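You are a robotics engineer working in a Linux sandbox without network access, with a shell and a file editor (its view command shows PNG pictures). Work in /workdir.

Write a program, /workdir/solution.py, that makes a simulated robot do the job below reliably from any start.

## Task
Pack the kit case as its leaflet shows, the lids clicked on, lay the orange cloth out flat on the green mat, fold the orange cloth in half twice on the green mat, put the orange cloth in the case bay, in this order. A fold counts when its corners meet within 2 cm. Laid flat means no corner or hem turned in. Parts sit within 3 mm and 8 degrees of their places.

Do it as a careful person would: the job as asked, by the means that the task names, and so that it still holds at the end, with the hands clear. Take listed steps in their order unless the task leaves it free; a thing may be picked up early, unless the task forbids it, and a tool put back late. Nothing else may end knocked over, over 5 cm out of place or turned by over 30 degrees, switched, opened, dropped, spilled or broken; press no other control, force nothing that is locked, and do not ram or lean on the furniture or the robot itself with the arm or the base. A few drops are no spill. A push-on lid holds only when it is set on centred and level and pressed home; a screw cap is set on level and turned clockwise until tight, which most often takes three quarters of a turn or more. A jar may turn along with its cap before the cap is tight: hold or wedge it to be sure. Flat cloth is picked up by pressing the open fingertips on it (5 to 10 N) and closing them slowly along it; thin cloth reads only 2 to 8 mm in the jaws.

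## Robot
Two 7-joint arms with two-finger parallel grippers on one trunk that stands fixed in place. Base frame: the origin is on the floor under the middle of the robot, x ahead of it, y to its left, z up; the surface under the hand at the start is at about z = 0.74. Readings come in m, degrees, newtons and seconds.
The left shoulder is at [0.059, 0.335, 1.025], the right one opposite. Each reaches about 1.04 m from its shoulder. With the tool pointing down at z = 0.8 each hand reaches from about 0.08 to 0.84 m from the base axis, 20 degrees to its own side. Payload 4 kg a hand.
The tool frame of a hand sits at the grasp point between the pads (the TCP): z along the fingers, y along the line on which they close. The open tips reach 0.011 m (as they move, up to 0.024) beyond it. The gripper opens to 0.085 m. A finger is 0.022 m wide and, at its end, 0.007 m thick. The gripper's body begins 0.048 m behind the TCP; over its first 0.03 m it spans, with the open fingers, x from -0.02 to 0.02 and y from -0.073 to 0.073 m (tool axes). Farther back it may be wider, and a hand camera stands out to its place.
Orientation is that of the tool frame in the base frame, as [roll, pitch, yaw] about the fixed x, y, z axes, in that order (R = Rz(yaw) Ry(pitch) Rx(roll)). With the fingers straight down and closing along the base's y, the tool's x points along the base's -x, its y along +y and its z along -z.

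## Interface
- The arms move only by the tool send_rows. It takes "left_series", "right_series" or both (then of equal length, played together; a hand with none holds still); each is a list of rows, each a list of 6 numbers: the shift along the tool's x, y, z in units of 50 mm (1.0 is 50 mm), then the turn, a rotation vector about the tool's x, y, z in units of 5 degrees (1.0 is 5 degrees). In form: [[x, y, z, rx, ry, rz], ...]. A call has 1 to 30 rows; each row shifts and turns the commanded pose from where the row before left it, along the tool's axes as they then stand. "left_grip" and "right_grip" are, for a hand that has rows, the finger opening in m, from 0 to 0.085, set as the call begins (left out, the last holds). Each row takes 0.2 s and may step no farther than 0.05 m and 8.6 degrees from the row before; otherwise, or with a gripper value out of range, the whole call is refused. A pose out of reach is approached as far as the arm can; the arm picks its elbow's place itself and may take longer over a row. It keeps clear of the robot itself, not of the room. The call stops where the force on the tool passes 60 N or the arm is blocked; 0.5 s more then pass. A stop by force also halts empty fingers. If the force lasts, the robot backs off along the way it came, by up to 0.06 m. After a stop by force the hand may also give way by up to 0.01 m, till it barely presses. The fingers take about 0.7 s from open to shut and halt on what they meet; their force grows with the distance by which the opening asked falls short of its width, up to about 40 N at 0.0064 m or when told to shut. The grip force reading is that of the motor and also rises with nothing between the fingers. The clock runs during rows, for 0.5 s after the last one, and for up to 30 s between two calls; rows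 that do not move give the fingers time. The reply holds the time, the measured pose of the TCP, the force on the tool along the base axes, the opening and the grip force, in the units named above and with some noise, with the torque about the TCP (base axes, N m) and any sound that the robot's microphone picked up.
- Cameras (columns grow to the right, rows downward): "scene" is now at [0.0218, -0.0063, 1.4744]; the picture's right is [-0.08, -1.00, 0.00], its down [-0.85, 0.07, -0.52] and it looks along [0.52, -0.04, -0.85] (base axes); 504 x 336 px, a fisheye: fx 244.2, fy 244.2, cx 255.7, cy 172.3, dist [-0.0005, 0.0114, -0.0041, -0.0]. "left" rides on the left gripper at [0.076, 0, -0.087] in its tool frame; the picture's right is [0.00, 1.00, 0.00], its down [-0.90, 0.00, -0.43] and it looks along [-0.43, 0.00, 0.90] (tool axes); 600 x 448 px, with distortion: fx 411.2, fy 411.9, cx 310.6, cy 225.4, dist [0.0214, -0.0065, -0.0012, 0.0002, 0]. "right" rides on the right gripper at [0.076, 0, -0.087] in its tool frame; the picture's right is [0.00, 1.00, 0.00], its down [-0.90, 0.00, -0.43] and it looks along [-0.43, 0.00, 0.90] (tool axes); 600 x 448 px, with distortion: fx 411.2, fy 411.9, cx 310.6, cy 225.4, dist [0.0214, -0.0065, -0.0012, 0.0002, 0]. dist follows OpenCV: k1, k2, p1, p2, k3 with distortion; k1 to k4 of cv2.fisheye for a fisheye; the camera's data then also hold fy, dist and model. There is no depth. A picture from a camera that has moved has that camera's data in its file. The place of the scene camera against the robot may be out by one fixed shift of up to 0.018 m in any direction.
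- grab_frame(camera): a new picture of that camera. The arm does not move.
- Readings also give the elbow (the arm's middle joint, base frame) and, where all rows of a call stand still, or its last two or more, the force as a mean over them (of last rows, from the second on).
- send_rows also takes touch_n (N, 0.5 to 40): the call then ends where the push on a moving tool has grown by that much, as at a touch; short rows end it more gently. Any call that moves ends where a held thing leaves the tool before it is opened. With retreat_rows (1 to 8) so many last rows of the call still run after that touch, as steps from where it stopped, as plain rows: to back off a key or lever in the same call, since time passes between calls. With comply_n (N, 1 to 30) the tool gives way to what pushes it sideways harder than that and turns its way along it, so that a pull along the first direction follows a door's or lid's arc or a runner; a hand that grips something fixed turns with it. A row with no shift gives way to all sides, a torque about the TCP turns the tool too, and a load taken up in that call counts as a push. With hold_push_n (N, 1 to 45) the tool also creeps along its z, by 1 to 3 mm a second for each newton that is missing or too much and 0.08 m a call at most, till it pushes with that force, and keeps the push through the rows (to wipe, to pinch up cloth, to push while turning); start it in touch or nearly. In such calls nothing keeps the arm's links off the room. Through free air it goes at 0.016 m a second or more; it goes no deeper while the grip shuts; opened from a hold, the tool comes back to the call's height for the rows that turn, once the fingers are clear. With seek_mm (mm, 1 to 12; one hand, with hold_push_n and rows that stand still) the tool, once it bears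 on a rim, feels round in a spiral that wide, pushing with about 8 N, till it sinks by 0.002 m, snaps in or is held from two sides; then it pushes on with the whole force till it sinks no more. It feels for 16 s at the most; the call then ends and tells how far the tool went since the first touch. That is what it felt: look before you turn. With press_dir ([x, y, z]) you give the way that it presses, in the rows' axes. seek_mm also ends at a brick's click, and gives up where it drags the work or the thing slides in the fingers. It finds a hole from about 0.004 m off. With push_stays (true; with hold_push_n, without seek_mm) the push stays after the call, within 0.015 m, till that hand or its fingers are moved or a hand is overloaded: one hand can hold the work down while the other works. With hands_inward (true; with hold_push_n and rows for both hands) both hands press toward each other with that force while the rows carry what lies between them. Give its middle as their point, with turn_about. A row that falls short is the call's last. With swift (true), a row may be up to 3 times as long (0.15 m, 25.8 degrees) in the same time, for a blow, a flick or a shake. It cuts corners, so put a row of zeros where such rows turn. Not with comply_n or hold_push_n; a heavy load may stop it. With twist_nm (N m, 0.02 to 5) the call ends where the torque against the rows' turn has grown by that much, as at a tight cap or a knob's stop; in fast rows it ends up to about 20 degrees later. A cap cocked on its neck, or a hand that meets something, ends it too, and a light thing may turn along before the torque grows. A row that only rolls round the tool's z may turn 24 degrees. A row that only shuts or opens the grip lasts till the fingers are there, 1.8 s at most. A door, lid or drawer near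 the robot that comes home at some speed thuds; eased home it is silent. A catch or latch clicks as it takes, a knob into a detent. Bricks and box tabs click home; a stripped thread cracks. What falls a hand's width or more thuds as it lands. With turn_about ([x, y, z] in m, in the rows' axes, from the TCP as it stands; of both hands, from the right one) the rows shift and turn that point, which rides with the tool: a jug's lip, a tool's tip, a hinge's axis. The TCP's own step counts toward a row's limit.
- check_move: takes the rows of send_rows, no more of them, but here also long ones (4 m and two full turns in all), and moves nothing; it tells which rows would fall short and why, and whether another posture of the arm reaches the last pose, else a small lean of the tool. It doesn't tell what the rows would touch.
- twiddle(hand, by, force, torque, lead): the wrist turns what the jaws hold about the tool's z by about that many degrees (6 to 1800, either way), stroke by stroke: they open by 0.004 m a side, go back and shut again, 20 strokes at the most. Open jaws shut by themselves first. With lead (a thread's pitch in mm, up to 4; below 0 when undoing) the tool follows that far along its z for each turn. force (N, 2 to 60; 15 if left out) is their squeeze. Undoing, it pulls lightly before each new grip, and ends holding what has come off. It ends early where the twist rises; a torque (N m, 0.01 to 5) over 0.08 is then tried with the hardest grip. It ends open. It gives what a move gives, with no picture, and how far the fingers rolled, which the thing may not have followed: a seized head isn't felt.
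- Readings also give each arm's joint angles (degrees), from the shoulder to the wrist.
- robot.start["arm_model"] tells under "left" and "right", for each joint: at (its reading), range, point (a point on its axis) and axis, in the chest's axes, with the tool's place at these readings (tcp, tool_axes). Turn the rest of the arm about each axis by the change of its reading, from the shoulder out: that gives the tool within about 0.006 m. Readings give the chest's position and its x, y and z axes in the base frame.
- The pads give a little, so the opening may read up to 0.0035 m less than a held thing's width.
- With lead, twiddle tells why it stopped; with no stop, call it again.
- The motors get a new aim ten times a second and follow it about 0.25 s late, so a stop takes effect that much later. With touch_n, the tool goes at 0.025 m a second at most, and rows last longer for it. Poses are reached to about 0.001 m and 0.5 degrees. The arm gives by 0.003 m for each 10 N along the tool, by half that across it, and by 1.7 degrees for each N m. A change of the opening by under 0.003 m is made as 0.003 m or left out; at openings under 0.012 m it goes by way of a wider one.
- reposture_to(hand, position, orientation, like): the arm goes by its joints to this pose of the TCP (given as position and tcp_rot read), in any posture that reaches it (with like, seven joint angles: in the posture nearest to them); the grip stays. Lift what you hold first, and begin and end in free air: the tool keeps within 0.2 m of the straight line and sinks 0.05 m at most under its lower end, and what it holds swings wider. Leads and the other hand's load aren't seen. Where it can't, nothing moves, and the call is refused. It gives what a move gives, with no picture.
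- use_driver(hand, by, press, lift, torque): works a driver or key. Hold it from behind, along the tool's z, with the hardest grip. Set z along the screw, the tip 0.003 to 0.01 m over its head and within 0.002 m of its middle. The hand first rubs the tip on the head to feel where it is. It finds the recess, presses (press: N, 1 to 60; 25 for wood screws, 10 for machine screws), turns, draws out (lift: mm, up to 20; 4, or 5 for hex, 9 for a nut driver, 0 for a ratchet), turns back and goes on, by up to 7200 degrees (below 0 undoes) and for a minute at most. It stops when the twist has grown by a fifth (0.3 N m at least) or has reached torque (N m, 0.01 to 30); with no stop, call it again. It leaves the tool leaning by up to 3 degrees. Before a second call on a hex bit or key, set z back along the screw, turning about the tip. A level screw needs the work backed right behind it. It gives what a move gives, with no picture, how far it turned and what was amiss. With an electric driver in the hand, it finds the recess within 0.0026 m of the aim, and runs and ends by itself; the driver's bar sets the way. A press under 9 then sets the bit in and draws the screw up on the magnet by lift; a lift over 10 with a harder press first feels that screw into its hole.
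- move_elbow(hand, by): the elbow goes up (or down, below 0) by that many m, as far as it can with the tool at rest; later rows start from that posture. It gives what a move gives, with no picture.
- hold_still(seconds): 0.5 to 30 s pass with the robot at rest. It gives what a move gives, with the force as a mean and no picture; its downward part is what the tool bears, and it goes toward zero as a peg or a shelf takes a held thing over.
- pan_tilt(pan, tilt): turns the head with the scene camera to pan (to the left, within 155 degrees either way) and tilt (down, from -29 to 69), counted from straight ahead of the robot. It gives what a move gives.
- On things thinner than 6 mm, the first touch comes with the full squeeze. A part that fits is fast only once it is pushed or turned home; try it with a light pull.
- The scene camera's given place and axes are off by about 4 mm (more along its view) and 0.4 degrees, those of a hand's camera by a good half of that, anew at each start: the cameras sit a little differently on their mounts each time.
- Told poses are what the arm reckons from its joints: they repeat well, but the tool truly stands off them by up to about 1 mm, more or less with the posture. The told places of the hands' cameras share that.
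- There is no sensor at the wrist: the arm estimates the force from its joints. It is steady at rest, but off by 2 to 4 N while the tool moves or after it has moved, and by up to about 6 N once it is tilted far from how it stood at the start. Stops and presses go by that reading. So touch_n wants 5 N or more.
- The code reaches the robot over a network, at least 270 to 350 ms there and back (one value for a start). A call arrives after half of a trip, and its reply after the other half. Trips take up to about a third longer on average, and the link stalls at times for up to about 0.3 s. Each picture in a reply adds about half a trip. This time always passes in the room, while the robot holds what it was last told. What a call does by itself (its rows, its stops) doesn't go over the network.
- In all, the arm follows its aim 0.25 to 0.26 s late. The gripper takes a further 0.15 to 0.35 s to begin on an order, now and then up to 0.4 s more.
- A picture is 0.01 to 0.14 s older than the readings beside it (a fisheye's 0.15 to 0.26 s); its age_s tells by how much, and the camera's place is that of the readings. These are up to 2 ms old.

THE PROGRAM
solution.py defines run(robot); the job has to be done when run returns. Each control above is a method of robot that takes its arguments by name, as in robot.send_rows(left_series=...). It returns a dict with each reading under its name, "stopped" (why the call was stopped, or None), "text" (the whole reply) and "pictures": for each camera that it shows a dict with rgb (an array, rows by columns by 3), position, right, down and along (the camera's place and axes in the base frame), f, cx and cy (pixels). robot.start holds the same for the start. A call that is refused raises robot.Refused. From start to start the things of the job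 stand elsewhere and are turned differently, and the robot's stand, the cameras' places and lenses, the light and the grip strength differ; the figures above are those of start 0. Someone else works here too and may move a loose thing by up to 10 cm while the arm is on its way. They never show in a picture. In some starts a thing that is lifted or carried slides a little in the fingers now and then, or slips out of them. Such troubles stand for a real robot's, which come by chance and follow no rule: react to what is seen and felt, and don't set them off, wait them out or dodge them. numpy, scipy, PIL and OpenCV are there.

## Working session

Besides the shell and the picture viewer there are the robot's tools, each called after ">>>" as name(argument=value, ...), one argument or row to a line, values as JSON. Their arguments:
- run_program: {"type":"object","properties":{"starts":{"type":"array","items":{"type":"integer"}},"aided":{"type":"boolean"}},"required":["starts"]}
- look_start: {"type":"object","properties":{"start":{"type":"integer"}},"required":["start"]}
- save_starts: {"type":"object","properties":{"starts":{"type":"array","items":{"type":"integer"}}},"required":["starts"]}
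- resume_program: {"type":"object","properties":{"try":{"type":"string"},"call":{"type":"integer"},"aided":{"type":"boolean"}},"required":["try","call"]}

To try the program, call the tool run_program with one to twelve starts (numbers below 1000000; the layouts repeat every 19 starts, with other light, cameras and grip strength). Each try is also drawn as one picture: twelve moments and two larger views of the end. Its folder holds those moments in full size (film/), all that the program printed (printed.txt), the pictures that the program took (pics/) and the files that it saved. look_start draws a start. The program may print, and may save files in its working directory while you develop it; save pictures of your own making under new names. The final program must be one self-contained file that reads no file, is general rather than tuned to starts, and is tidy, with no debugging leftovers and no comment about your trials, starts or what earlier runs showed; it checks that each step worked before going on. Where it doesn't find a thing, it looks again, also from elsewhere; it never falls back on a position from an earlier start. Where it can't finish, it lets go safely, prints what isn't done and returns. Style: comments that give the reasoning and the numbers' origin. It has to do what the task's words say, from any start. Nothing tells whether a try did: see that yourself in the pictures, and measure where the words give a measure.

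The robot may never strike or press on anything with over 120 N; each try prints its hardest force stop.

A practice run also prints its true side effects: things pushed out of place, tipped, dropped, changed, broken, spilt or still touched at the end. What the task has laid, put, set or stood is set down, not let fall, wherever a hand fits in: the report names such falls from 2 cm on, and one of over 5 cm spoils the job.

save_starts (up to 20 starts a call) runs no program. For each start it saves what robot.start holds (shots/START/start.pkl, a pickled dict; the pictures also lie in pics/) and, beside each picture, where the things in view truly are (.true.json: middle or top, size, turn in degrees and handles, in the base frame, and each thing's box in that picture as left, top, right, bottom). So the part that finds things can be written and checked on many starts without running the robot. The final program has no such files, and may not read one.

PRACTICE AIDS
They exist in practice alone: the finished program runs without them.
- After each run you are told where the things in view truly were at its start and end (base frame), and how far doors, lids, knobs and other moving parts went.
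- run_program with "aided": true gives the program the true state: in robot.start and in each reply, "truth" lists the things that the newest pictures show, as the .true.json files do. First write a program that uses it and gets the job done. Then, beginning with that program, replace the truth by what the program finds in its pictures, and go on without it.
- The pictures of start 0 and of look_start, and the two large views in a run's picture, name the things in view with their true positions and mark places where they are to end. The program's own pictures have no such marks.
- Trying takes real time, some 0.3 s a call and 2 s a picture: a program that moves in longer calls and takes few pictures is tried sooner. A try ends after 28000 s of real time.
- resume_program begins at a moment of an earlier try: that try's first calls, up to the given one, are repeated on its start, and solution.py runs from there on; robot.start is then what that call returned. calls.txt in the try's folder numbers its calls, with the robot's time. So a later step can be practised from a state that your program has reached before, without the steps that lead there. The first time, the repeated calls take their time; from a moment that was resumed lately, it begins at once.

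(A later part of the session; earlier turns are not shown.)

View /workdir/v/m0.png

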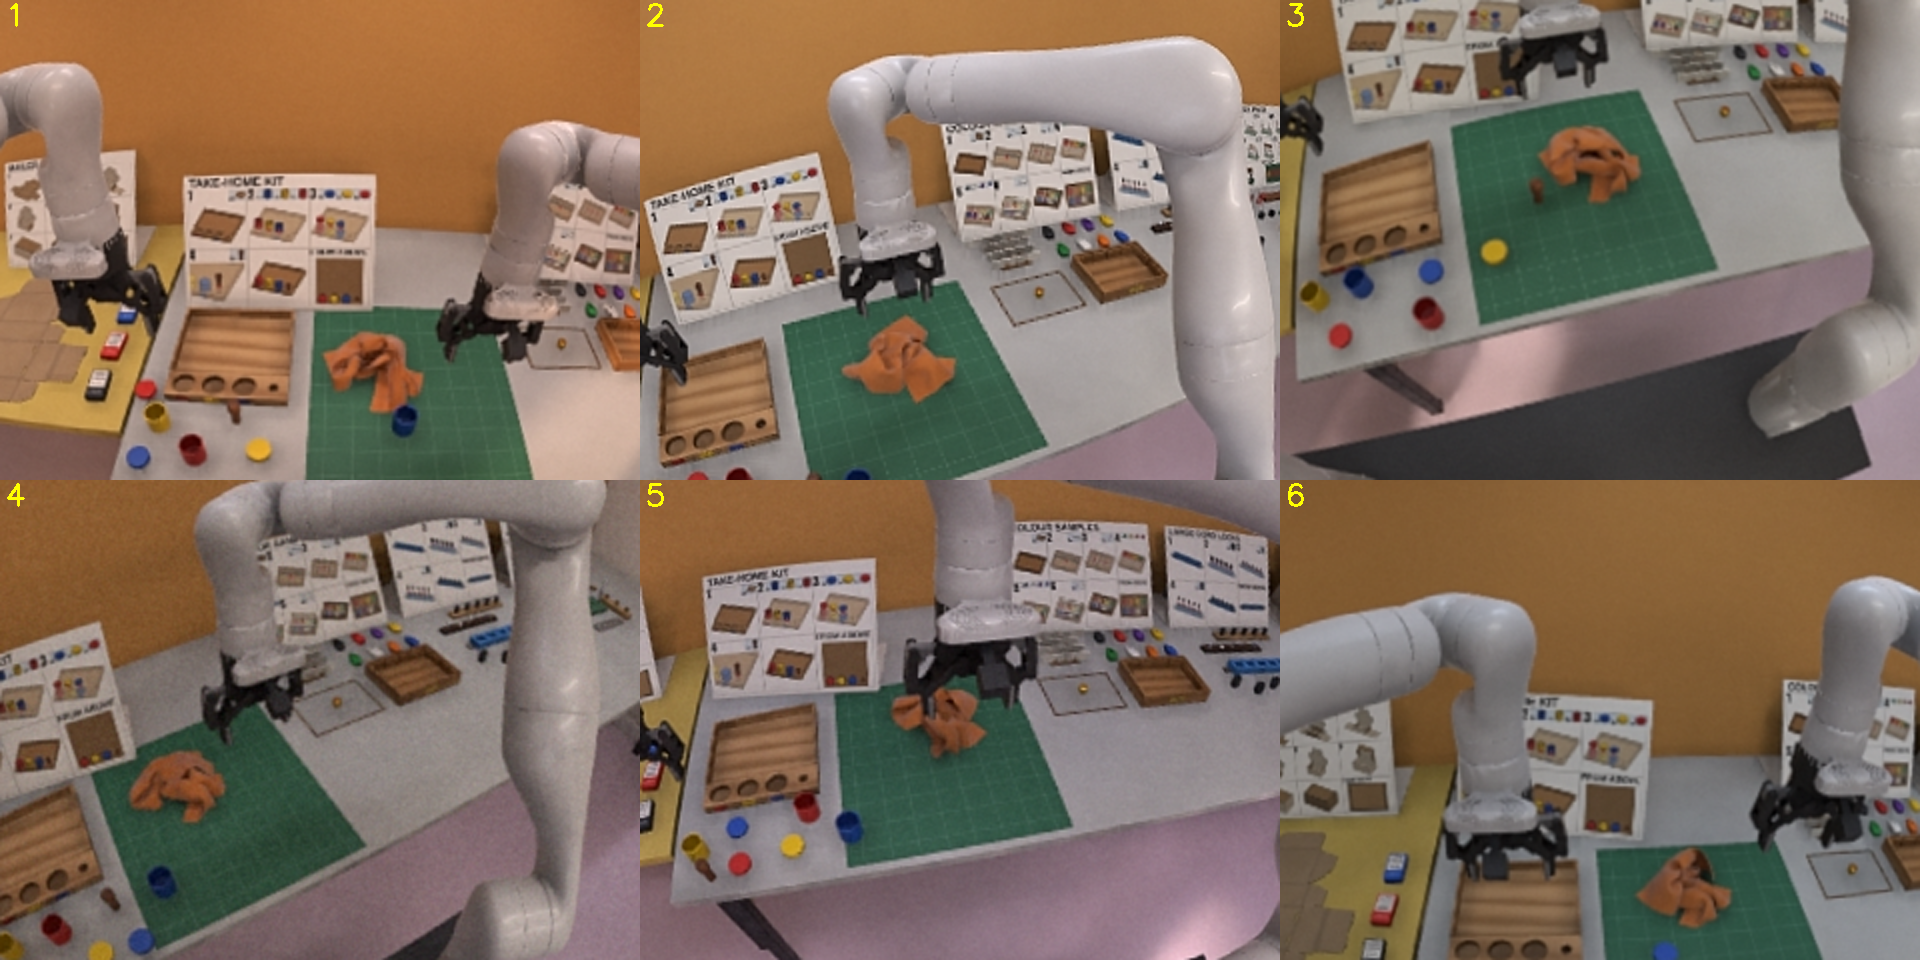

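View /workdir/v/m1.png

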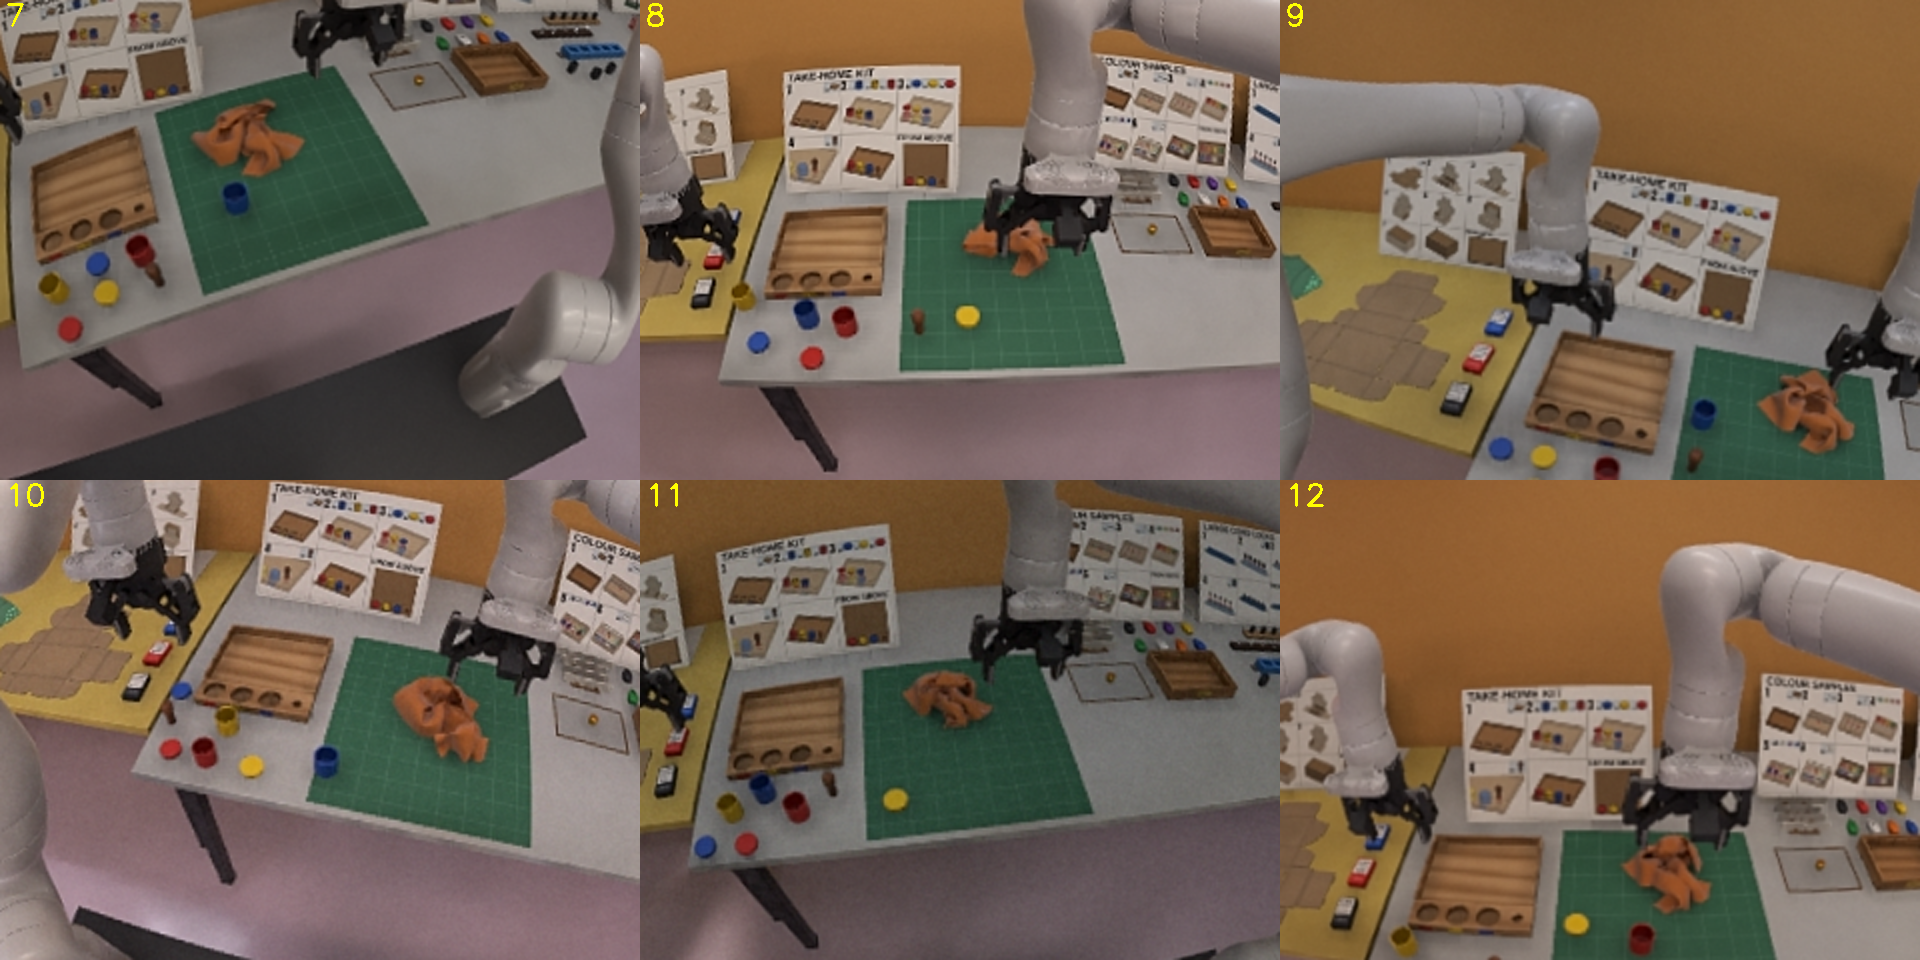

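```bash
cd /workdir; python3 -c "
import json,pickle
import numpy as np
for s in range(19):
    th={}
    for c in ['scene','left','right']:
        for t in json.load(open(f'/workdir/shots/{s}/pics/000_{c}.true.json'))['things']: th[t['name']]=t
    c=np.array(th['kit case']['centre'])
    out=[]
    for n in ['green mat','orange cloth','red parts pot','yellow parts pot','blue parts pot','red pot lid','yellow pot lid','blue pot lid','dark pusher']:
        t=th.get(n)
        if t: out.append('%5.0f,%4.0f'%tuple((np.array(t.get('centre',t.get('top')))-c)[:2]*1000))
        else: out.append('MISSING')
    print('%2d'%s,c,th['kit case']['yaw'],'|'.join(out), th['orange cloth']['top_z'])
"
python3 -c "
import cv2,numpy as np
ims=[]
for s in range(19):
    im=cv2.imread(f'shots/{s}/pics/000_right.png')
    im=cv2.resize(im,None,fx=0.66,fy=0.66,interpolation=cv2.INTER_AREA)
    cv2.putText(im,str(s),(5,25),0,1,(0,255,255),2)
    ims.append(im)
ims.append(ims[0]*0)
cv2.imwrite('v/r.png',np.vstack([np.hstack(ims[i*5:i*5+5]) for i in range(4)]))
"
```

```text
 0 [0.595 0.15  0.755] -90.0   -60,-365|   62,-350| -160, -77| -156,  99| -176,   2| -249,  64| -175,-243| -237, 150| -254, -95 0.799
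 1 [0.695 0.2   0.755] -90.0   -60,-365|  -17,-290| -236,  36| -174, 117| -156,-335| -103, 162| -221, -77| -255, 138| -155, -28 0.808
 2 [0.645 0.25  0.755] -90.0   -60,-365|  -26,-384| -201, -41| -189, 118| -261,-240| -173,  46| -279,  -2| -257,  74| -242,-173 0.801
 3 [0.595 0.25  0.755] -90.0   -60,-365|  -12,-412| -256, -83| -165, 129| -165,  39| -249,  85| -168,-208| -174, -94|  -75,-302 0.802
 4 [0.645 0.2   0.755] -90.0   -60,-365|   15,-319| -186, -10| -179,  90| -189,-217| -266,  54| -259, -71| -269,-143| -182,-123 0.802
 5 [0.745 0.25  0.755] -90.0   -60,-365|   25,-381| -162, -98| -211, 126| -221,-173| -253,  36| -234, -65| -172,  46| -266,  96 0.801
 6 [0.595 0.1   0.755] -90.0   -60,-365|   42,-327| -197, -94| -204, 137| -251,  -9| -206,-286| -274, -83| -104,-267| -203,  62 0.816
 7 [0.645 0.2   0.755] -90.0   -60,-365|   12,-324| -180, -79| -190,  89| -137,-263| -271,  74| -229,  -3| -167,   4| -240, -96 0.794
 8 [0.745 0.25  0.755] -90.0   -60,-365|   21,-389| -195, -59| -125, 162| -175,  18| -265,  -2| -182,-284| -229, 110| -204,-195 0.794
 9 [0.595 0.15  0.755] -90.0   -60,-365|   45,-404| -182, -52| -256,  50|  -23,-196| -253, -88| -174,  62| -180, 142| -127,-192 0.805
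10 [0.745 0.3   0.755] -90.0   -60,-365|  -51,-391| -244,  44| -164,  28| -214,-179| -244, 118| -248, -49|  -94, 160| -171, 150 0.815
11 [0.745 0.25  0.755] -90.0   -60,-365|   33,-339| -217, -36| -199,  98| -165,  34| -275,  60| -219,-217| -272, 145| -179,-100 0.802
12 [0.645 0.25  0.755] -90.0   -60,-365|   41,-378| -130,-319| -160, 114| -240,  51| -247,-131|  -92,-201| -264, 133| -203, -70 0.807
13 [0.645 0.2   0.755] -90.0   -60,-365|   49,-370| -200, -46| -239,  45| -163,  38|  -53,-258| -292, -46| -258, 111| -165, 138 0.815
14 [0.695 0.25  0.755] -90.0   -60,-365|   11,-366| -149,-234| -180, 133| -207, -61| -182,  41| -252,-148| -252,  13| -181,-138 0.788
15 [0.595 0.25  0.755] -90.0   -60,-365|   31,-305| -241, -79| -244,  93|  -74, 165| -150,-319| -243,   3| -167, -27| -183,-104 0.8
16 [0.595 0.15  0.755] -90.0   -60,-365|    3,-302| -177, -81| -169, 135| -254,-108| -186,  12| -264,  35| -248, 128| -214,-291 0.819
17 [0.595 0.15  0.755] -90.0   -60,-365|   65,-403| -234,-229| -181,  20| -163, 134| -259, -10| -276, -92| -262, 108| -176,-122 0.799
18 [0.695 0.2   0.755] -90.0   -60,-365|   74,-359| -179,-235| -182, 102| -174,  24| -250,  15| -179, -78| -255, 137| -238, -52 0.795
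```

View /workdir/v/r.png

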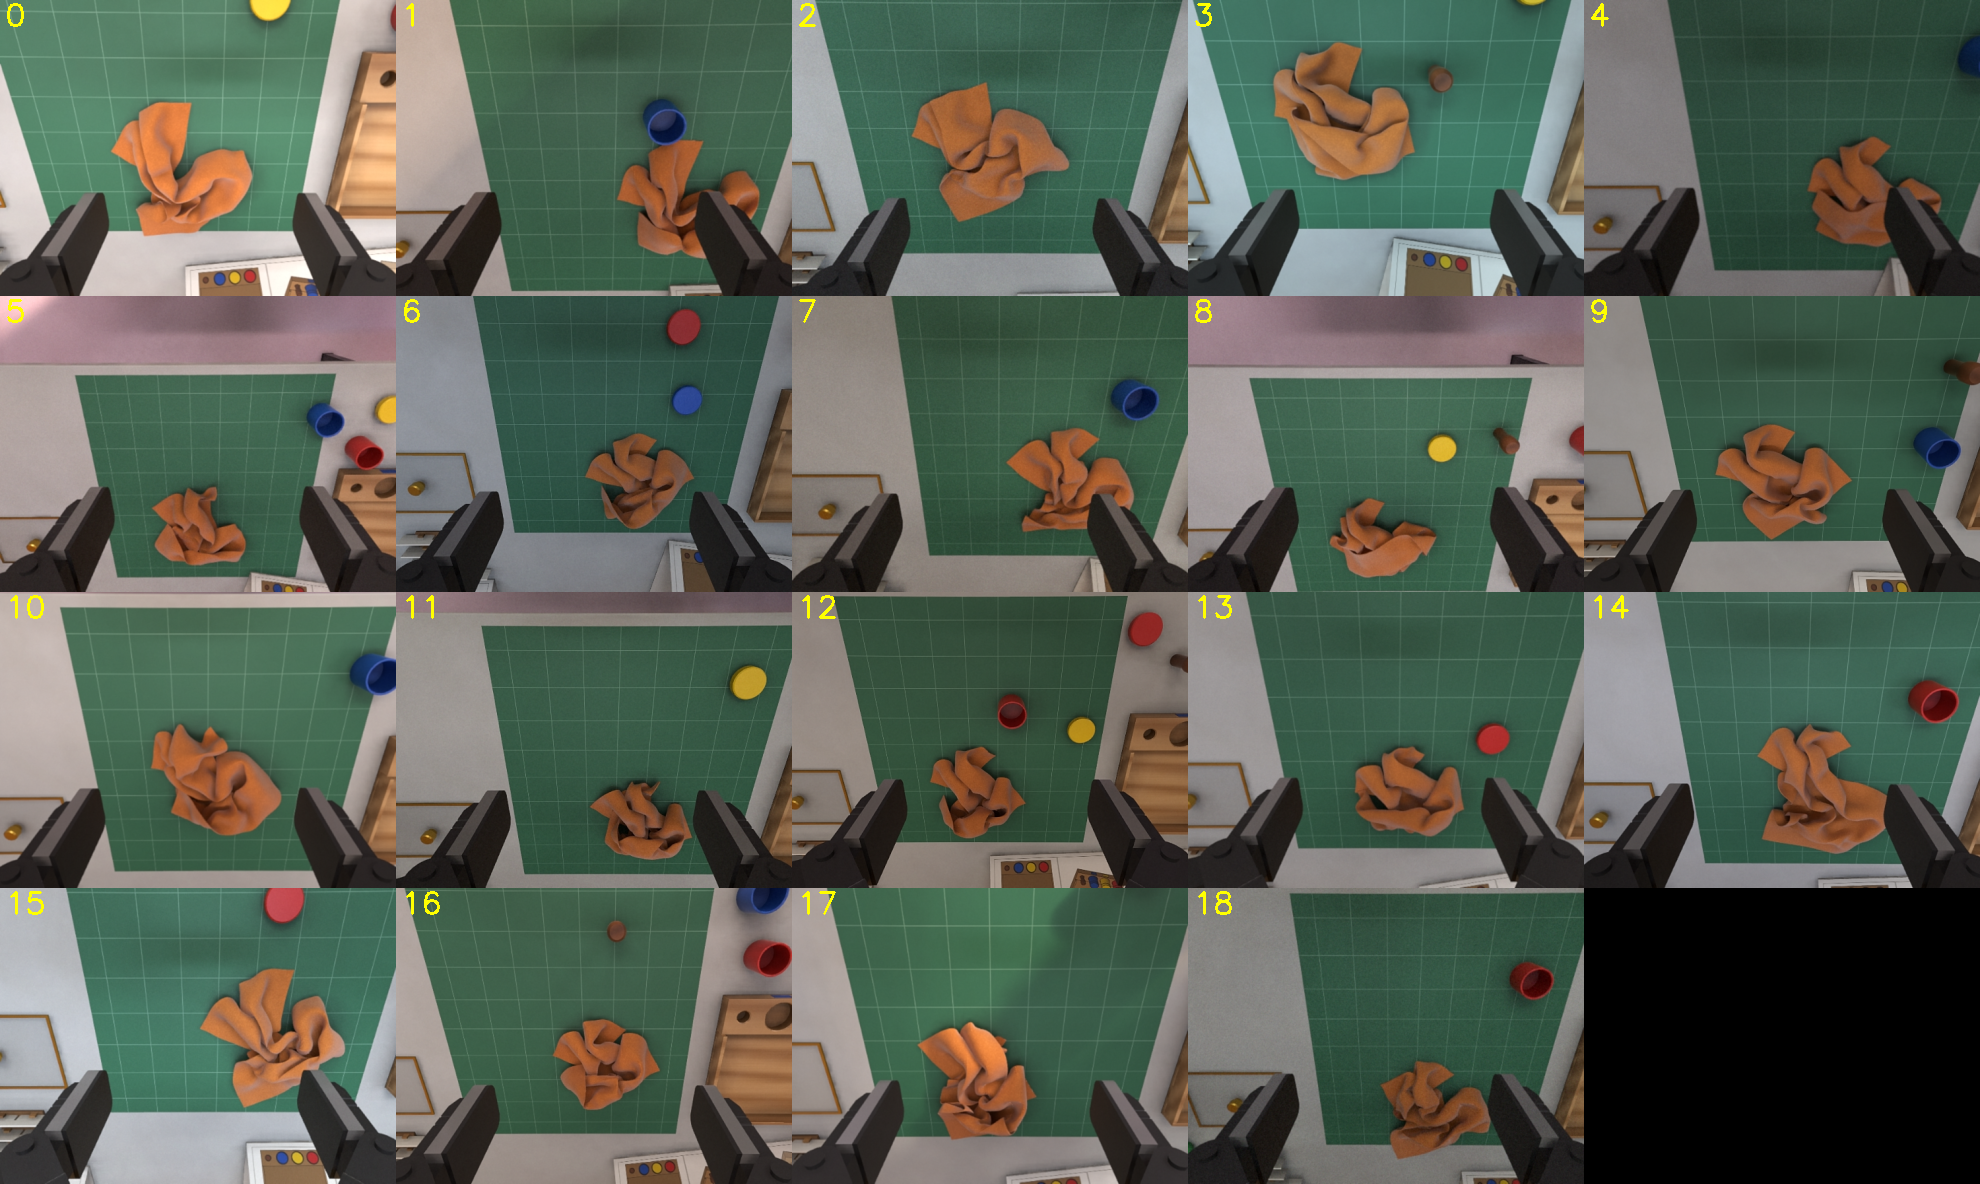

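```bash
mkdir -p /workdir/dev && cd /workdir/dev && cat > x0.py <<'EOF'
import numpy as np, cv2, time, pickle, os, sys
from scipy.spatial.transform import Rotation as Rot
DOWN=np.diag([-1.,1,-1])
def Rz(a): return Rot.from_euler('z',a,degrees=True).as_matrix()
def Ry(a): return Rot.from_euler('y',a,degrees=True).as_matrix()
def Rx(a): return Rot.from_euler('x',a,degrees=True).as_matrix()
class Bot:
    def __init__(s,robot): s.r=robot; s.last=dict(robot.start)
    def pose(s,h): return np.array(s.last[h+'_position']),Rot.from_euler('xyz',s.last[h+'_tcp_rot'],degrees=True).as_matrix()
    def rows(s,h,p,R,step=0.045,turn=8):
        p0,R0=s.pose(h); p=np.array(p,float)
        rv=Rot.from_matrix(R0.T@R).as_rotvec()
        n=int(max(1,np.ceil(np.linalg.norm(p-p0)/step),np.ceil(np.degrees(np.linalg.norm(rv))/turn)))
        out=[];Rc=R0
        for i in range(n):
            out.append([float(v) for v in np.r_[Rc.T@(p-p0)/n/0.05,np.degrees(rv)/n/5]])
            Rc=Rc@Rot.from_rotvec(rv/n).as_matrix()
        return out
    def go(s,h,p,R,grip=None,step=0.045,**k):
        rows=s.rows(h,p,R,step)
        if grip is not None: k[h+'_grip']=grip
        for i in range(0,len(rows),30):
            t=time.time()
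            r=s.r.send_rows(**{h+'_series':rows[i:i+30]},**k); s.last.update(r)
            print(h,np.round(p,4),'->',r[h+'_position'],r[h+'_tcp_rot'],r[h+'_joint angles'],r[h+'_contact_force'],r['stopped'],r['clock'],round(time.time()-t,1),list(r['pictures']))
        return r
def run(robot):
    print(os.getcwd(),os.listdir('.'),[a for a in dir(robot) if a[0]!='_'])
    b=Bot(robot)
    r=b.go('left',[0.66,0.15,0.97],Ry(-30)@DOWN); print(r['text'])
    t=time.time();r=robot.grab_frame(camera='left');print(time.time()-t,r['text'],r.keys())
    b.go('left',[0.72,0.13,0.93],Ry(-30)@DOWN); robot.grab_frame(camera='left')
    b.go('left',[0.76,0.04,0.85],Ry(-30)@DOWN); robot.grab_frame(camera='left')
    b.go('left',[0.5,0.15,0.92],DOWN)
    b.go('left',[0.46,0.15,0.85],DOWN); robot.grab_frame(camera='left')
    b.go('left',[0.36,0.12,0.86],DOWN); robot.grab_frame(camera='left')
    b.go('left',[0.33,0.25,0.80],DOWN); robot.grab_frame(camera='left')
    b.go('left',[0.33,0.25,0.90],DOWN)
    r=robot.pan_tilt(pan=-10,tilt=55); print(r['text'],list(r['pictures']))
    r=robot.check_move(left_series=[[-10,0,0,0,0,0],[-2,0,0,0,0,0],[-2,0,0,0,0,0]]); print(r)
EOF
cp x0.py ../solution.py
```

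```text
(no output)
```

>>> run_program(
  starts=[0],
  aided=true,
)

```text
start 0: the program ran to its end; ended at 18 s after 16 calls; force stops 0; side effects: none; picture: runs/002_start0/film.png
truly, at the start (base frame, m): red parts pot middle [0.435, 0.073, 0.761], turned -96.0 degrees; yellow parts pot middle [0.439, 0.249, 0.761], turned -89.0 degrees; blue parts pot middle [0.419, 0.152, 0.761], turned -117.0 degrees; dark pusher middle [0.341, 0.055, 0.768], turned -179.0 degrees; red pot lid middle [0.346, 0.214, 0.748], turned 1.0 degrees; yellow pot lid middle [0.42, -0.093, 0.748], turned -145.0 degrees; blue pot lid middle [0.358, 0.3, 0.748], turned 106.0 degrees; orange cloth middle [0.657, -0.2, 0.758], its own corners [[0.542, -0.182, 0.741], [0.614, -0.3, 0.741], [0.774, -0.268, 0.741], [0.694, -0.141, 0.741]], 33% lying open; green mat top [0.535, -0.215, 0.74], turned -90.0 degrees; case bay top [0.621, 0.15, 0.746], turned -90.0 degrees; kit case middle [0.595, 0.15, 0.755], turned -90.0 degrees; black lock pack middle [0.495, 0.42, 0.748], turned -86.0 degrees; red lock pack middle [0.605, 0.42, 0.748], turned -93.0 degrees; blue lock pack middle [0.715, 0.42, 0.748], turned -88.0 degrees; brown mailer right inner wall middle [0.555, 0.521, 0.741], turned to 0.0 degrees (shut 90.0, open 0.0); brown mailer right wall top middle [0.555, 0.555, 0.741], turned to 0.0 degrees (shut 90.0, open 0.0)
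truly, at the end (base frame, m): red parts pot middle [0.435, 0.073, 0.761], turned -96.0 degrees; yellow parts pot middle [0.439, 0.249, 0.761], turned -89.0 degrees; blue parts pot middle [0.419, 0.152, 0.761], turned -117.0 degrees; dark pusher middle [0.341, 0.055, 0.768], turned -179.0 degrees; red pot lid middle [0.346, 0.214, 0.748], turned 1.0 degrees; yellow pot lid middle [0.42, -0.093, 0.748], turned -145.0 degrees; blue pot lid middle [0.358, 0.3, 0.748], turned 106.0 degrees; orange cloth middle [0.657, -0.2, 0.758], its own corners [[0.542, -0.182, 0.741], [0.614, -0.3, 0.741], [0.774, -0.268, 0.741], [0.694, -0.141, 0.741]], 33% lying open; green mat top [0.535, -0.215, 0.74], turned -90.0 degrees; case bay top [0.621, 0.15, 0.746], turned -90.0 degrees; kit case middle [0.595, 0.15, 0.755], turned -90.0 degrees; brown mailer right inner wall middle [0.555, 0.521, 0.741], turned to 0.0 degrees (shut 90.0, open 0.0); brown mailer right front ear middle [0.468, 0.6, 0.741], turned to -0.0 degrees (shut 90.0, open 0.0); brown mailer right outer wall middle [0.555, 0.59, 0.741], turned to -0.0 degrees (shut 90.0, open 0.0); blue lock pack middle [0.715, 0.42, 0.748], turned -88.0 degrees
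truly, parts that move: brown mailer right inner wall turns from 90 (shut) to 0 (open) degrees: 0 at the start, 0 to 0 on the way, 0 at the end; brown mailer right wall top turns from 90 (shut) to 0 (open) degrees: 0 at the start, 0 to 0 on the way, 0 at the end; brown mailer right front ear turns from 90 (shut) to 0 (open) degrees: -0 at the start, -0 to -0 on the way, -0 at the end; brown mailer right outer wall turns from 90 (shut) to 0 (open) degrees: -0 at the start, -0 to -0 on the way, -0 at the end
042], 'yaw': -96.0, 'tilt': 0, 'foot_top_z': [0.74, 0.782]}, {'name': 'yellow parts pot', 'centre': [0.439, 0.249, 0.761], 'size': [0.044, 0.044, 0.042], 'yaw': -89.0, 'tilt': 0, 'foot_top_z': [0.74, 0.782]}, {'name': 'blue parts pot', 'centre': [0.419, 0.152, 0.761], 'size': [0.044, 0.044, 0.042], 'yaw': -117.0, 'tilt': 0, 'foot_top_z': [0.74, 0.782]}, {'name': 'dark pusher', 'centre': [0.341, 0.055, 0.768], 'size': [0.024, 0.024, 0.056], 'yaw': -179.0, 'tilt': 0, 'foot_top_z': [0.74, 0.796]}, {'name': 'red pot lid', 'centre': [0.346, 0.214, 0.748], 'size': [0.044, 0.044, 0.016], 'yaw': 1.0, 'tilt': 0, 'foot_top_z': [0.74, 0.756]}, {'name': 'yellow pot lid', 'centre': [0.42, -0.093, 0.748], 'size': [0.044, 0.044, 0.016], 'yaw': -145.0, 'tilt': 0, 'foot_top_z': [0.74, 0.756]}, {'name': 'blue pot lid', 'centre': [0.358, 0.3, 0.748], 'size': [0.044, 0.044, 0.016], 'yaw': 106.0, 'tilt': 0, 'foot_top_z': [0.74, 0.756]}, {'name': 'orange cloth', 'centre': [0.657, -0.2, 0.758], 'corners': [[0.774, -0.268, 0.741], [0.707, -0.113, 0.741], [0.542, -0.182, 0.741], [0.614, -0.3, 0.741]], 'top_z': 0.799, 'own_corners': [[0.542, -0.182, 0.741], [0.614, -0.3, 0.741], [0.774, -0.268, 0.741], [0.694, -0.141, 0.741]], 'lies_open': 0.33}, {'name': 'green mat', 'top': [0.535, -0.215, 0.74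], 'size': [0.41, 0.46], 'yaw': -90.0}, {'name': 'case bay', 'top': [0.621, 0.15, 0.746], 'size': [0.228, 0.172], 'yaw': -90.0}, {'name': 'black lock pack', 'centre': [0.495, 0.42, 0.748], 'size': [0.042, 0.072, 0.017], 'yaw': -86.0, 'tilt': 0, 'foot_top_z': [0.74, 0.757]}, {'name': 'kit case', 'centre': [0.595, 0.15, 0.755], 'size': [0.24, 0.236, 0.03], 'yaw': -90.0, 'tilt': 0, 'foot_top_z': [0.74, 0.77]}, {'name': 'red lock pack', 'centre': [0.605, 0.42, 0.748], 'size': [0.042, 0.072, 0.017], 'yaw': -93.0, 'tilt': 0, 'foot_top_z': [0.74, 0.757]}, {'name': 'brown mailer right inner wall', 'centre': [0.555, 0.521, 0.741], 'handles': [[0.555, 0.497, 0.741]], 'moves': 'turns', 'axis': [-1.0, 0.0, 0.0], 'pivot': [0.555, 0.552, 0.741], 'now': 0.0, 'shut_open': [90.0, 0.0]}, {'name': 'brown mailer right front ear', 'centre': [0.468, 0.6, 0.741], 'handles': [[0.472, 0.581, 0.741]], 'moves': 'turns', 'axis': [-1.0, 0.0, 0.0], 'pivot': [0.466, 0.625, 0.741], 'now': -0.0, 'shut_open': [90.0, 0.0]}, {'name': 'brown mailer right wall top', 'centre': [0.555, 0.555, 0.741], 'moves': 'turns', 'axis': [-1.0, 0.0, 0.0], 'pivot': [0.555, 0.559, 0.741], 'now': 0.0, 'shut_open': [90.0, 0.0]}], 'pictures': {}}
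```

```bash
cd /workdir; ls runs runs/002_start0 runs/002_start0/*/; cut -c1-600 runs/002_start0/printed.txt; cat runs/002_start0/calls.txt | cut -c1-200
```

```text
runs:
002_start0

runs/002_start0:
calls.txt
film
film.png
pics
printed.txt
solution.py

runs/002_start0/film/:
00_0s.png
01_0s.png
02_6s.png
03_6s.png
04_6s.png
05_11s.png
06_11s.png
07_16s.png
08_16s.png
09_16s.png
10_18s.png
11_18s.png

runs/002_start0/pics/:
000_left.json
000_left.png
000_right.json
000_right.png
000_scene.json
000_scene.png
002_left.json
002_left.png
004_left.json
004_left.png
007_left.json
007_left.png
010_left.json
010_left.png
013_left.json
013_left.png
015_left.json
015_left.png
/workdir/runs/002_start0 ['.link', 'solution.py', 'printed.txt', 'pics'] ['Refused', 'start']
left [0.66 0.15 0.97] -> [0.6597, 0.1498, 0.9692] [179.7, 29.4, 179.8] [2.5, 33.3, -31.0, 88.4, 45.0, 42.6, 126.0] [-0.4, -0.7, -1.4] None 1.7 1.2 []
clock: 1.7
left_position: [0.6597, 0.1498, 0.9692]
left_tcp_rot: [179.7, 29.4, 179.8]
left_contact_force: [-0.4, -0.7, -1.4]
left_moment: [-0.06, -0.35, -0.02]
left_grip_width: 0.0853
left_finger_force: 0.1
left_joint angles: [2.5, 33.3, -31.0, 88.4, 45.0, 42.6, 126.0]
left_elbow: [0.2891, 0.3261, 1.3781]
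right_position: [0.5172, -0.1668, 1.0076]
right_tcp_rot: [-179.9, 0.1, 179.9]
right_contact_force: [-0.6, -1.0, 0.0]
right_moment: [0.22, -0.18, 0.06]
right_grip_width: 0.0853
right_finger_force: 0.0
right_joint angles: [-4.9, 31.5, -41.3, 79.2, 20.9, 76.9, 143.0]
right_elbow: [0.275, -0.355, 1.386]
left joints allow a turn about the tool's z of: [60.0, -360.0]
chest position: [0.0001, 0.0001, 1.0248]
chest axes: [[1.0, 0.0, 0.0], [0.0, 1.0, 0.0], [0.0, 0.0, 1.0]]
head pan, tilt: [-4.6, 58.7]
1.5501658916473389 taken dict_keys(['stopped', 'text', 'taken', 'truth', 'pictures'])
left [0.72 0.13 0.93] -> [0.7206, 0.1303, 0.9315] [-179.7, 30.4, -179.9] [5.8, 42.7, -28.3, 78.9, 48.0, 41.7, 126.0] [0.2, -0.4, -0.2] None 3.4 1.6 []
left [0.76 0.04 0.85] -> [0.7601, 0.0405, 0.8497] [-179.7, 30.2, -179.8] [17.2, 56.9, -24.0, 64.1, 51.1, 43.3, 120.8] [0.1, 2.1, 0.4] None 6.0 2.1 []
left [0.5  0.15 0.92] -> [0.5004, 0.1481, 0.9203] [179.8, 0.0, -180.0] [-3.4, 36.2, -42.1, 90.3, 26.4, 63.8, 134.9] [0.2, -1.2, 0.5] None 9.3 2.5 []
left [0.46 0.15 0.85] -> [0.4599, 0.1503, 0.8501] [179.8, 0.0, -180.0] [-1.6, 37.9, -39.2, 103.2, 30.7, 50.1, 127.9] [0.6, -1.3, 1.0] None 10.7 1.3 []
left [0.36 0.12 0.86] -> [0.3594, 0.1201, 0.8601] [-179.8, 0.2, -179.9] [4.3, 29.6, -41.9, 116.5, 28.4, 44.0, 116.5] [1.2, -0.6, -0.2] None 12.5 1.7 []
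left [0.33 0.25 0.8 ] -> [0.3312, 0.2491, 0.7995] [-179.8, 0.0, 180.0] [-9.8, 30.0, -34.2, 134.6, 40.5, 25.3, 121.8] [0.5, -0.9, 2.6] None 14.7 1.3 []
left [0.33 0.25 0.9 ] -> [0.3302, 0.2496, 0.9008] [-180.0, 0.1, 180.0] [-28.0, 16.0, -53.1, 126.6, 18.3, 45.0, 143.0] [-0.7, -0.4, 0.2] None 16.5 1.2 []
clock: 17.8
left_position: [0.3301, 0.2499, 0.9004]
left_tcp_rot: [180.0, -0.1, 180.0]
left_contact_force: [0.4, 0.2, -0.2]
left_moment: [-0.14, -0.11, 0.05]
left_grip_width: 0.0853
left_finger_force: 0.0
left_joint angles: [-28.0, 16.2, -53.0, 126.5, 18.3, 45.1, 143.0]
left_elbow: [0.1559, 0.3901, 1.43]
right_position: [0.5171, -0.1668, 1.0077]
right_tcp_rot: [-179.9, 0.1, 179.9]
right_contact_force: [-1.3, -0.6, -0.1]
right_moment: [0.21, -0.26, -0.07]
right_grip_width: 0.0853
right_finger_force: 0.1
right_joint angles: [-4.9, 31.5, -41.3, 79.2, 20.8, 76.9, 143.0]
right_elbow: [0.2749, -0.355, 1.386]
chest position: [0.0001, 0.0001, 1.0248]
chest axes: [[1.0, 0.0, 0.0], [0.0, 1.0, 0.0], [0.0, 0.0, 1.0]]
head pan, tilt: [-10.0, 54.9] []
{'stopped': None, 'text': 'left hand would fall short: row 1, 2, 3 (row 1: joint 4 at its end (1 is at the shoulder); short by 0.063 m and 0.0 degrees; no clear posture reaches the last pose from here)', 'left hand would fall short': 'row 1, 2, 3 (row 1: joint 4 at its end (1 is at the shoulder); short by 0.063 m and 0.0 degrees; no clear posture reaches the last pose from here)', 'truth': [{'name': 'red parts pot', 'centre': [0.435, 0.073, 0.761], 'size': [0.044, 0.044, 0.042], 'yaw': -96.0, 'tilt': 0, 'foot_top_z': [0.74, 0.782]}, {'name': 'yellow parts pot', 'centre': [0.439, 0.249, 0.761],
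1 1.7 s send_rows
2 2.0 s grab_frame
3 3.4 s send_rows
4 3.7 s grab_frame
5 6.0 s send_rows
6 6.2 s grab_frame
7 9.3 s send_rows
8 10.7 s send_rows
9 11.0 s grab_frame
10 12.5 s send_rows
11 12.8 s grab_frame
12 14.7 s send_rows
13 14.9 s grab_frame
14 16.5 s send_rows
15 17.8 s pan_tilt
16 18.1 s check_move
```

```bash
cd /workdir; python3 -c "
import cv2,numpy as np
f=lambda n:cv2.imread(f'runs/002_start0/pics/{n:03d}_left.png')[::-1,::-1]
g=lambda i:cv2.resize(i,None,fx=1.6,fy=1.6,interpolation=cv2.INTER_CUBIC)
cv2.imwrite('v/a.png',np.hstack([g(f(2)),g(f(4))]))
cv2.imwrite('v/b.png',np.vstack([np.hstack([f(7),f(10)]),np.hstack([f(13),f(15)])]))
"
```

```text
(no output)
```

View /workdir/v/a.png

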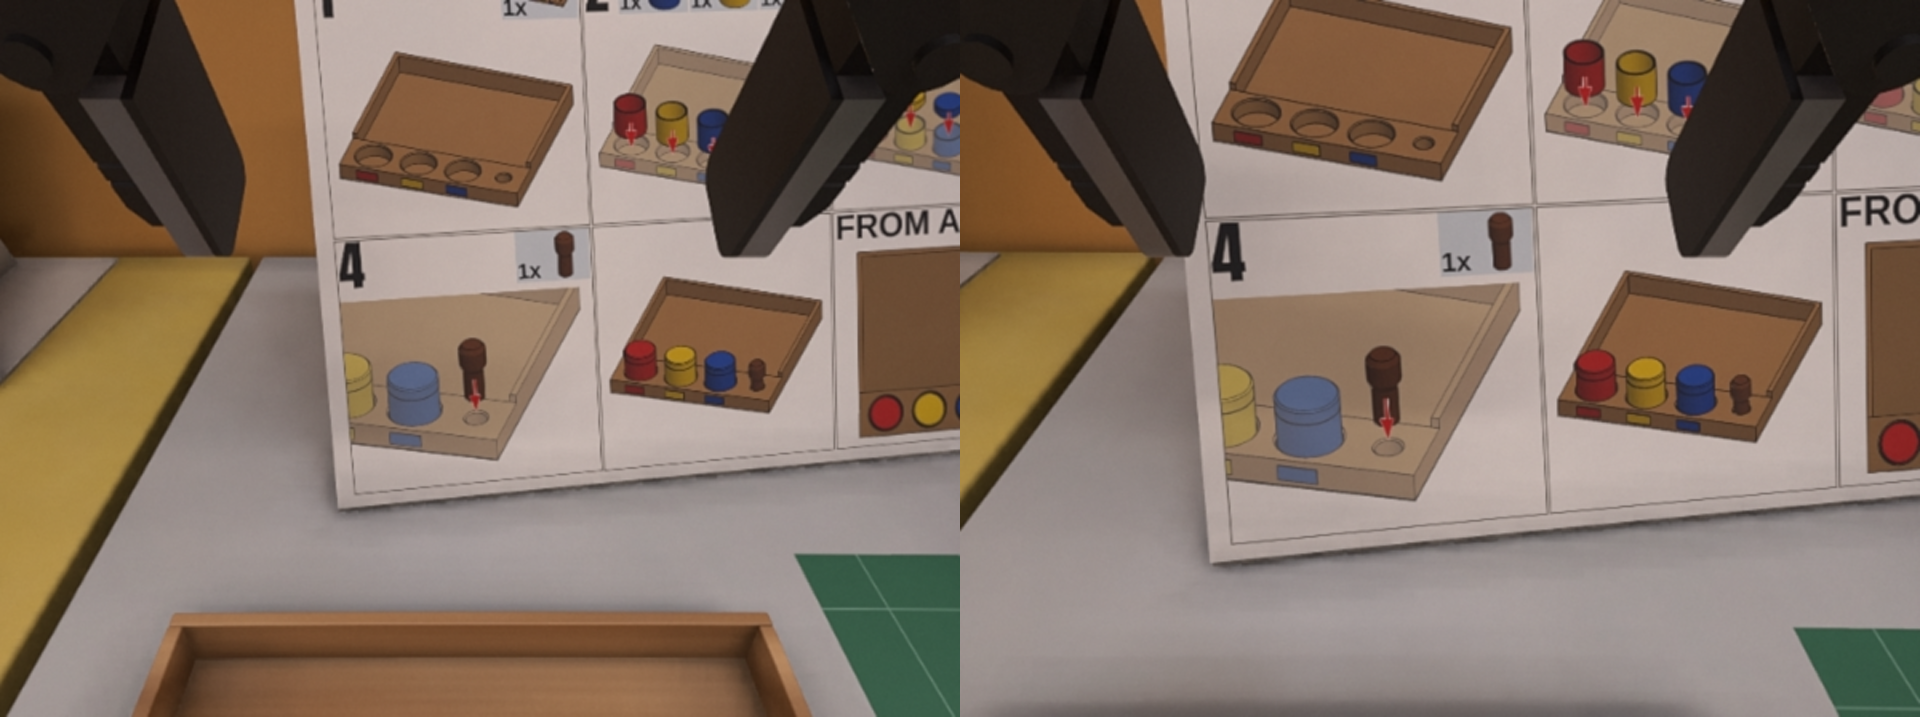

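View /workdir/v/b.png

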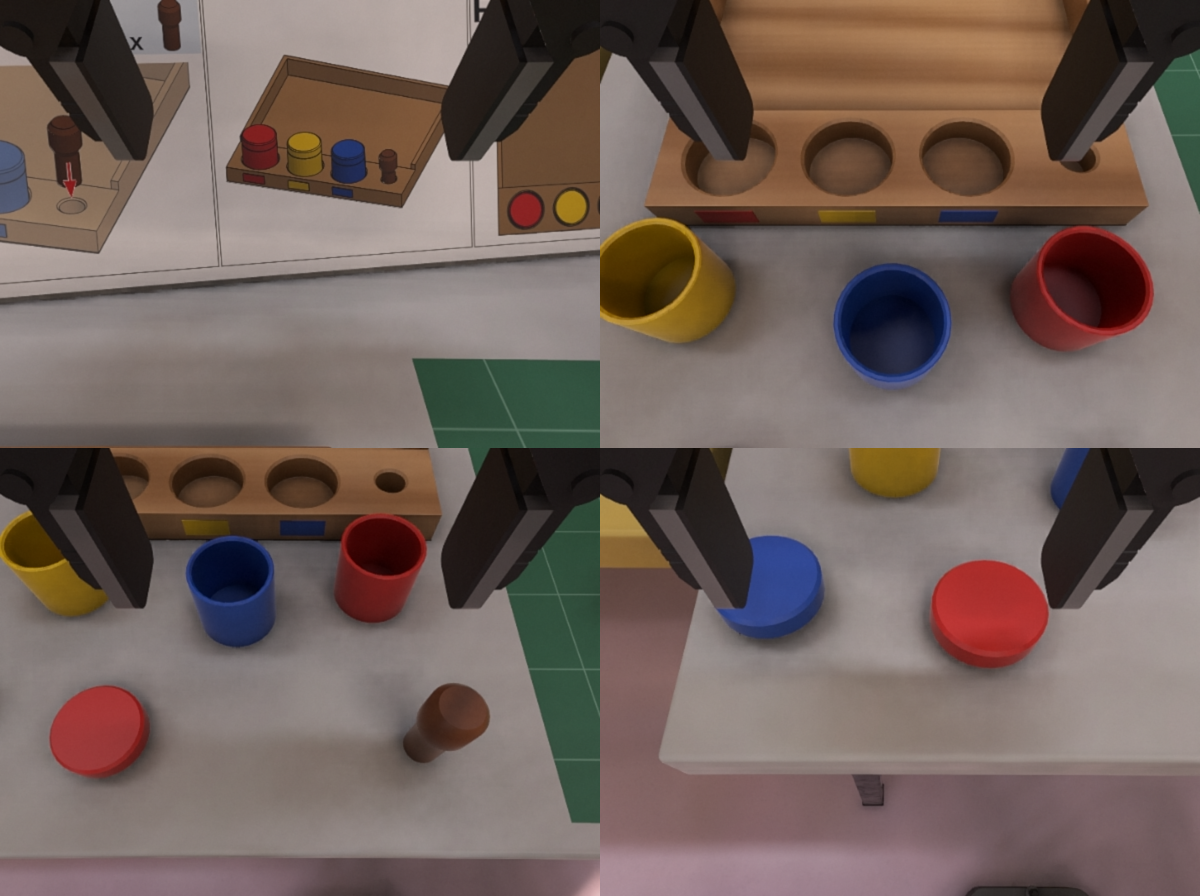

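```bash
cd /workdir
cd dev && cat > lib0.py <<'EOF'
import numpy as np, cv2, time, pickle, os, sys
from scipy.spatial.transform import Rotation as Rot
DOWN=np.diag([-1.,1,-1])
def Rz(a): return Rot.from_euler('z',a,degrees=True).as_matrix()
def Ry(a): return Rot.from_euler('y',a,degrees=True).as_matrix()
def Rx(a): return Rot.from_euler('x',a,degrees=True).as_matrix()
def V(*a): return np.array(a,float)
def line(a,b,speed=0.2,turn=40,n=None):
    (p0,R0),(p1,R1)=a,b
    rv=Rot.from_matrix(R0.T@R1).as_rotvec()
    if n is None: n=int(max(1,np.ceil(np.linalg.norm(p1-p0)/(speed*.2)),np.ceil(np.degrees(np.linalg.norm(rv))/(turn*.2))))
    return [(p0+(p1-p0)*t,R0@Rot.from_rotvec(rv*t).as_matrix()) for t in np.arange(1,n+1)/n]
class Bot:
    def __init__(s,robot): s.r=robot; s.last=dict(robot.start); s.t0=time.time(); s.truth={}; s.up(robot.start)
    def up(s,r):
        s.last.update(r)
        for t in r.get('truth',[]) or []: s.truth[t['name']]=t
        return r
    def pose(s,h): return np.array(s.last[h+'_position']),Rot.from_euler('xyz',s.last[h+'_tcp_rot'],degrees=True).as_matrix()
    def log(s,h,r,tag=''):
        print(tag,h[0],r[h+'_position'],r[h+'_tcp_rot'],'F',r[h+'_contact_force'],'w',r[h+'_grip_width'],r[h+'_finger_force'],r['stopped'],'t',r['clock'],round(time.time()-s.t0), [l for l in r['text'].split('\n') if l.split(':')[0] not in KNOWN and 'allow a turn' not in l] or '')
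    def play(s,paths,grips={},tag='',**k):
        n=max(len(p) for p in paths.values()); rows={}
        for h,path in paths.items():
            path=list(path)+[path[-1]]*(n-len(path)); p0,R0=s.pose(h); rows[h]=[]
            for p,R in path:
                rows[h].append([float(v) for v in np.r_[R0.T@(p-p0)/0.05,Rot.from_matrix(R0.T@R).as_rotvec(degrees=True)/5]]); p0,R0=p,R
        for i in range(0,n,30):
            a={h+'_series':rows[h][i:i+30] for h in rows}
            if i==0: a.update({h+'_grip':float(g) for h,g in grips.items()})
            r=s.up(s.r.send_rows(**a,**k))
            for h in rows: s.log(h,r,tag)
            if r['stopped']: break
        return r
    def go(s,h,p,R=None,grip=None,speed=0.2,still=1,**k):
        R=s.pose(h)[1] if R is None else R
        path=line(s.pose(h),(np.array(p,float),R),speed); path+=[path[-1]]*still
        return s.play({h:path},{} if grip is None else {h:grip},**k)
    def go2(s,T,grips={},speed=0.2,still=1,**k):
        T={h:(np.array(p,float),s.pose(h)[1] if R is None else R) for h,(p,R) in T.items()}
        n=max(len(line(s.pose(h),T[h],speed)) for h in T)
        return s.play({h:line(s.pose(h),T[h],n=n)+[T[h]]*still for h in T},grips,**k)
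    def grip(s,h,w,n=1,**k): return s.play({h:[s.pose(h)]*n},{h:w},**k)
    def look(s,c):
        r=s.up(s.r.grab_frame(camera=c)); t=s.truth.get('orange cloth')
        if t: print('look',c,t['own_corners'],t['lies_open'],t['top_z'])
        return r['pictures'][c]
    def corners(s): return np.array(s.truth['orange cloth']['own_corners'])
KNOWN=['clock','chest position','chest axes','head pan, tilt']+[h+'_'+k for h in('left','right') for k in['position','tcp_rot','contact_force','moment','grip_width','finger_force','joint angles','elbow']]
EOF
cat > x1.py <<'EOF'
def run(robot):
    b=Bot(robot); mat=V(*b.truth['green mat']['top'])
    b.up(robot.pan_tilt(pan=-10,tilt=50))
    C=b.corners(); c=C[0]; mid=V(*b.truth['orange cloth']['centre'])
    d=(mid-c)[:2]; d/=np.linalg.norm(d); ang=np.degrees(np.arctan2(d[1],d[0]))
    yaw=(ang-90+90)%180-90
    p=c+np.r_[d*0.015,0]
    R=Rz(yaw)@DOWN
    b.go2({'right':([p[0],p[1],0.84],R),'left':([0.40,0.30,0.95],Rz(-70)@Ry(-50)@DOWN)},{'right':0.04})
    b.look('right')
    b.go('right',[p[0],p[1],0.785],R)
    b.go('right',[p[0],p[1],0.75],R,touch_n=6,speed=0.025,still=0)
    b.look('right')
    b.grip('right',0.04,n=4,hold_push_n=7)
    b.grip('right',0.02,n=3,hold_push_n=7)
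    b.look('right')
    b.grip('right',0.0,n=5,hold_push_n=7)
    b.look('right')
    b.go('right',[p[0],p[1],0.85],speed=0.1)
    b.look('right'); b.look('left')
    b.go('right',[mat[0]-0.05,mat[1],1.22],speed=0.15)
    b.look('left'); b.look('scene')
    b.up(robot.hold_still(seconds=2));b.look('left')
    b.go('right',[mat[0]+0.1,mat[1],1.19],speed=0.15)
    b.go('right',[mat[0]-0.2,mat[1],0.78],speed=0.15)
    b.look('scene')
    b.grip('right',0.04,n=4)
    b.go('right',[mat[0]-0.1,mat[1],1.05],DOWN,grip=0.085)
    b.look('right')
EOF
cat lib0.py x1.py > ../solution.py
```

```text
(no output)
```

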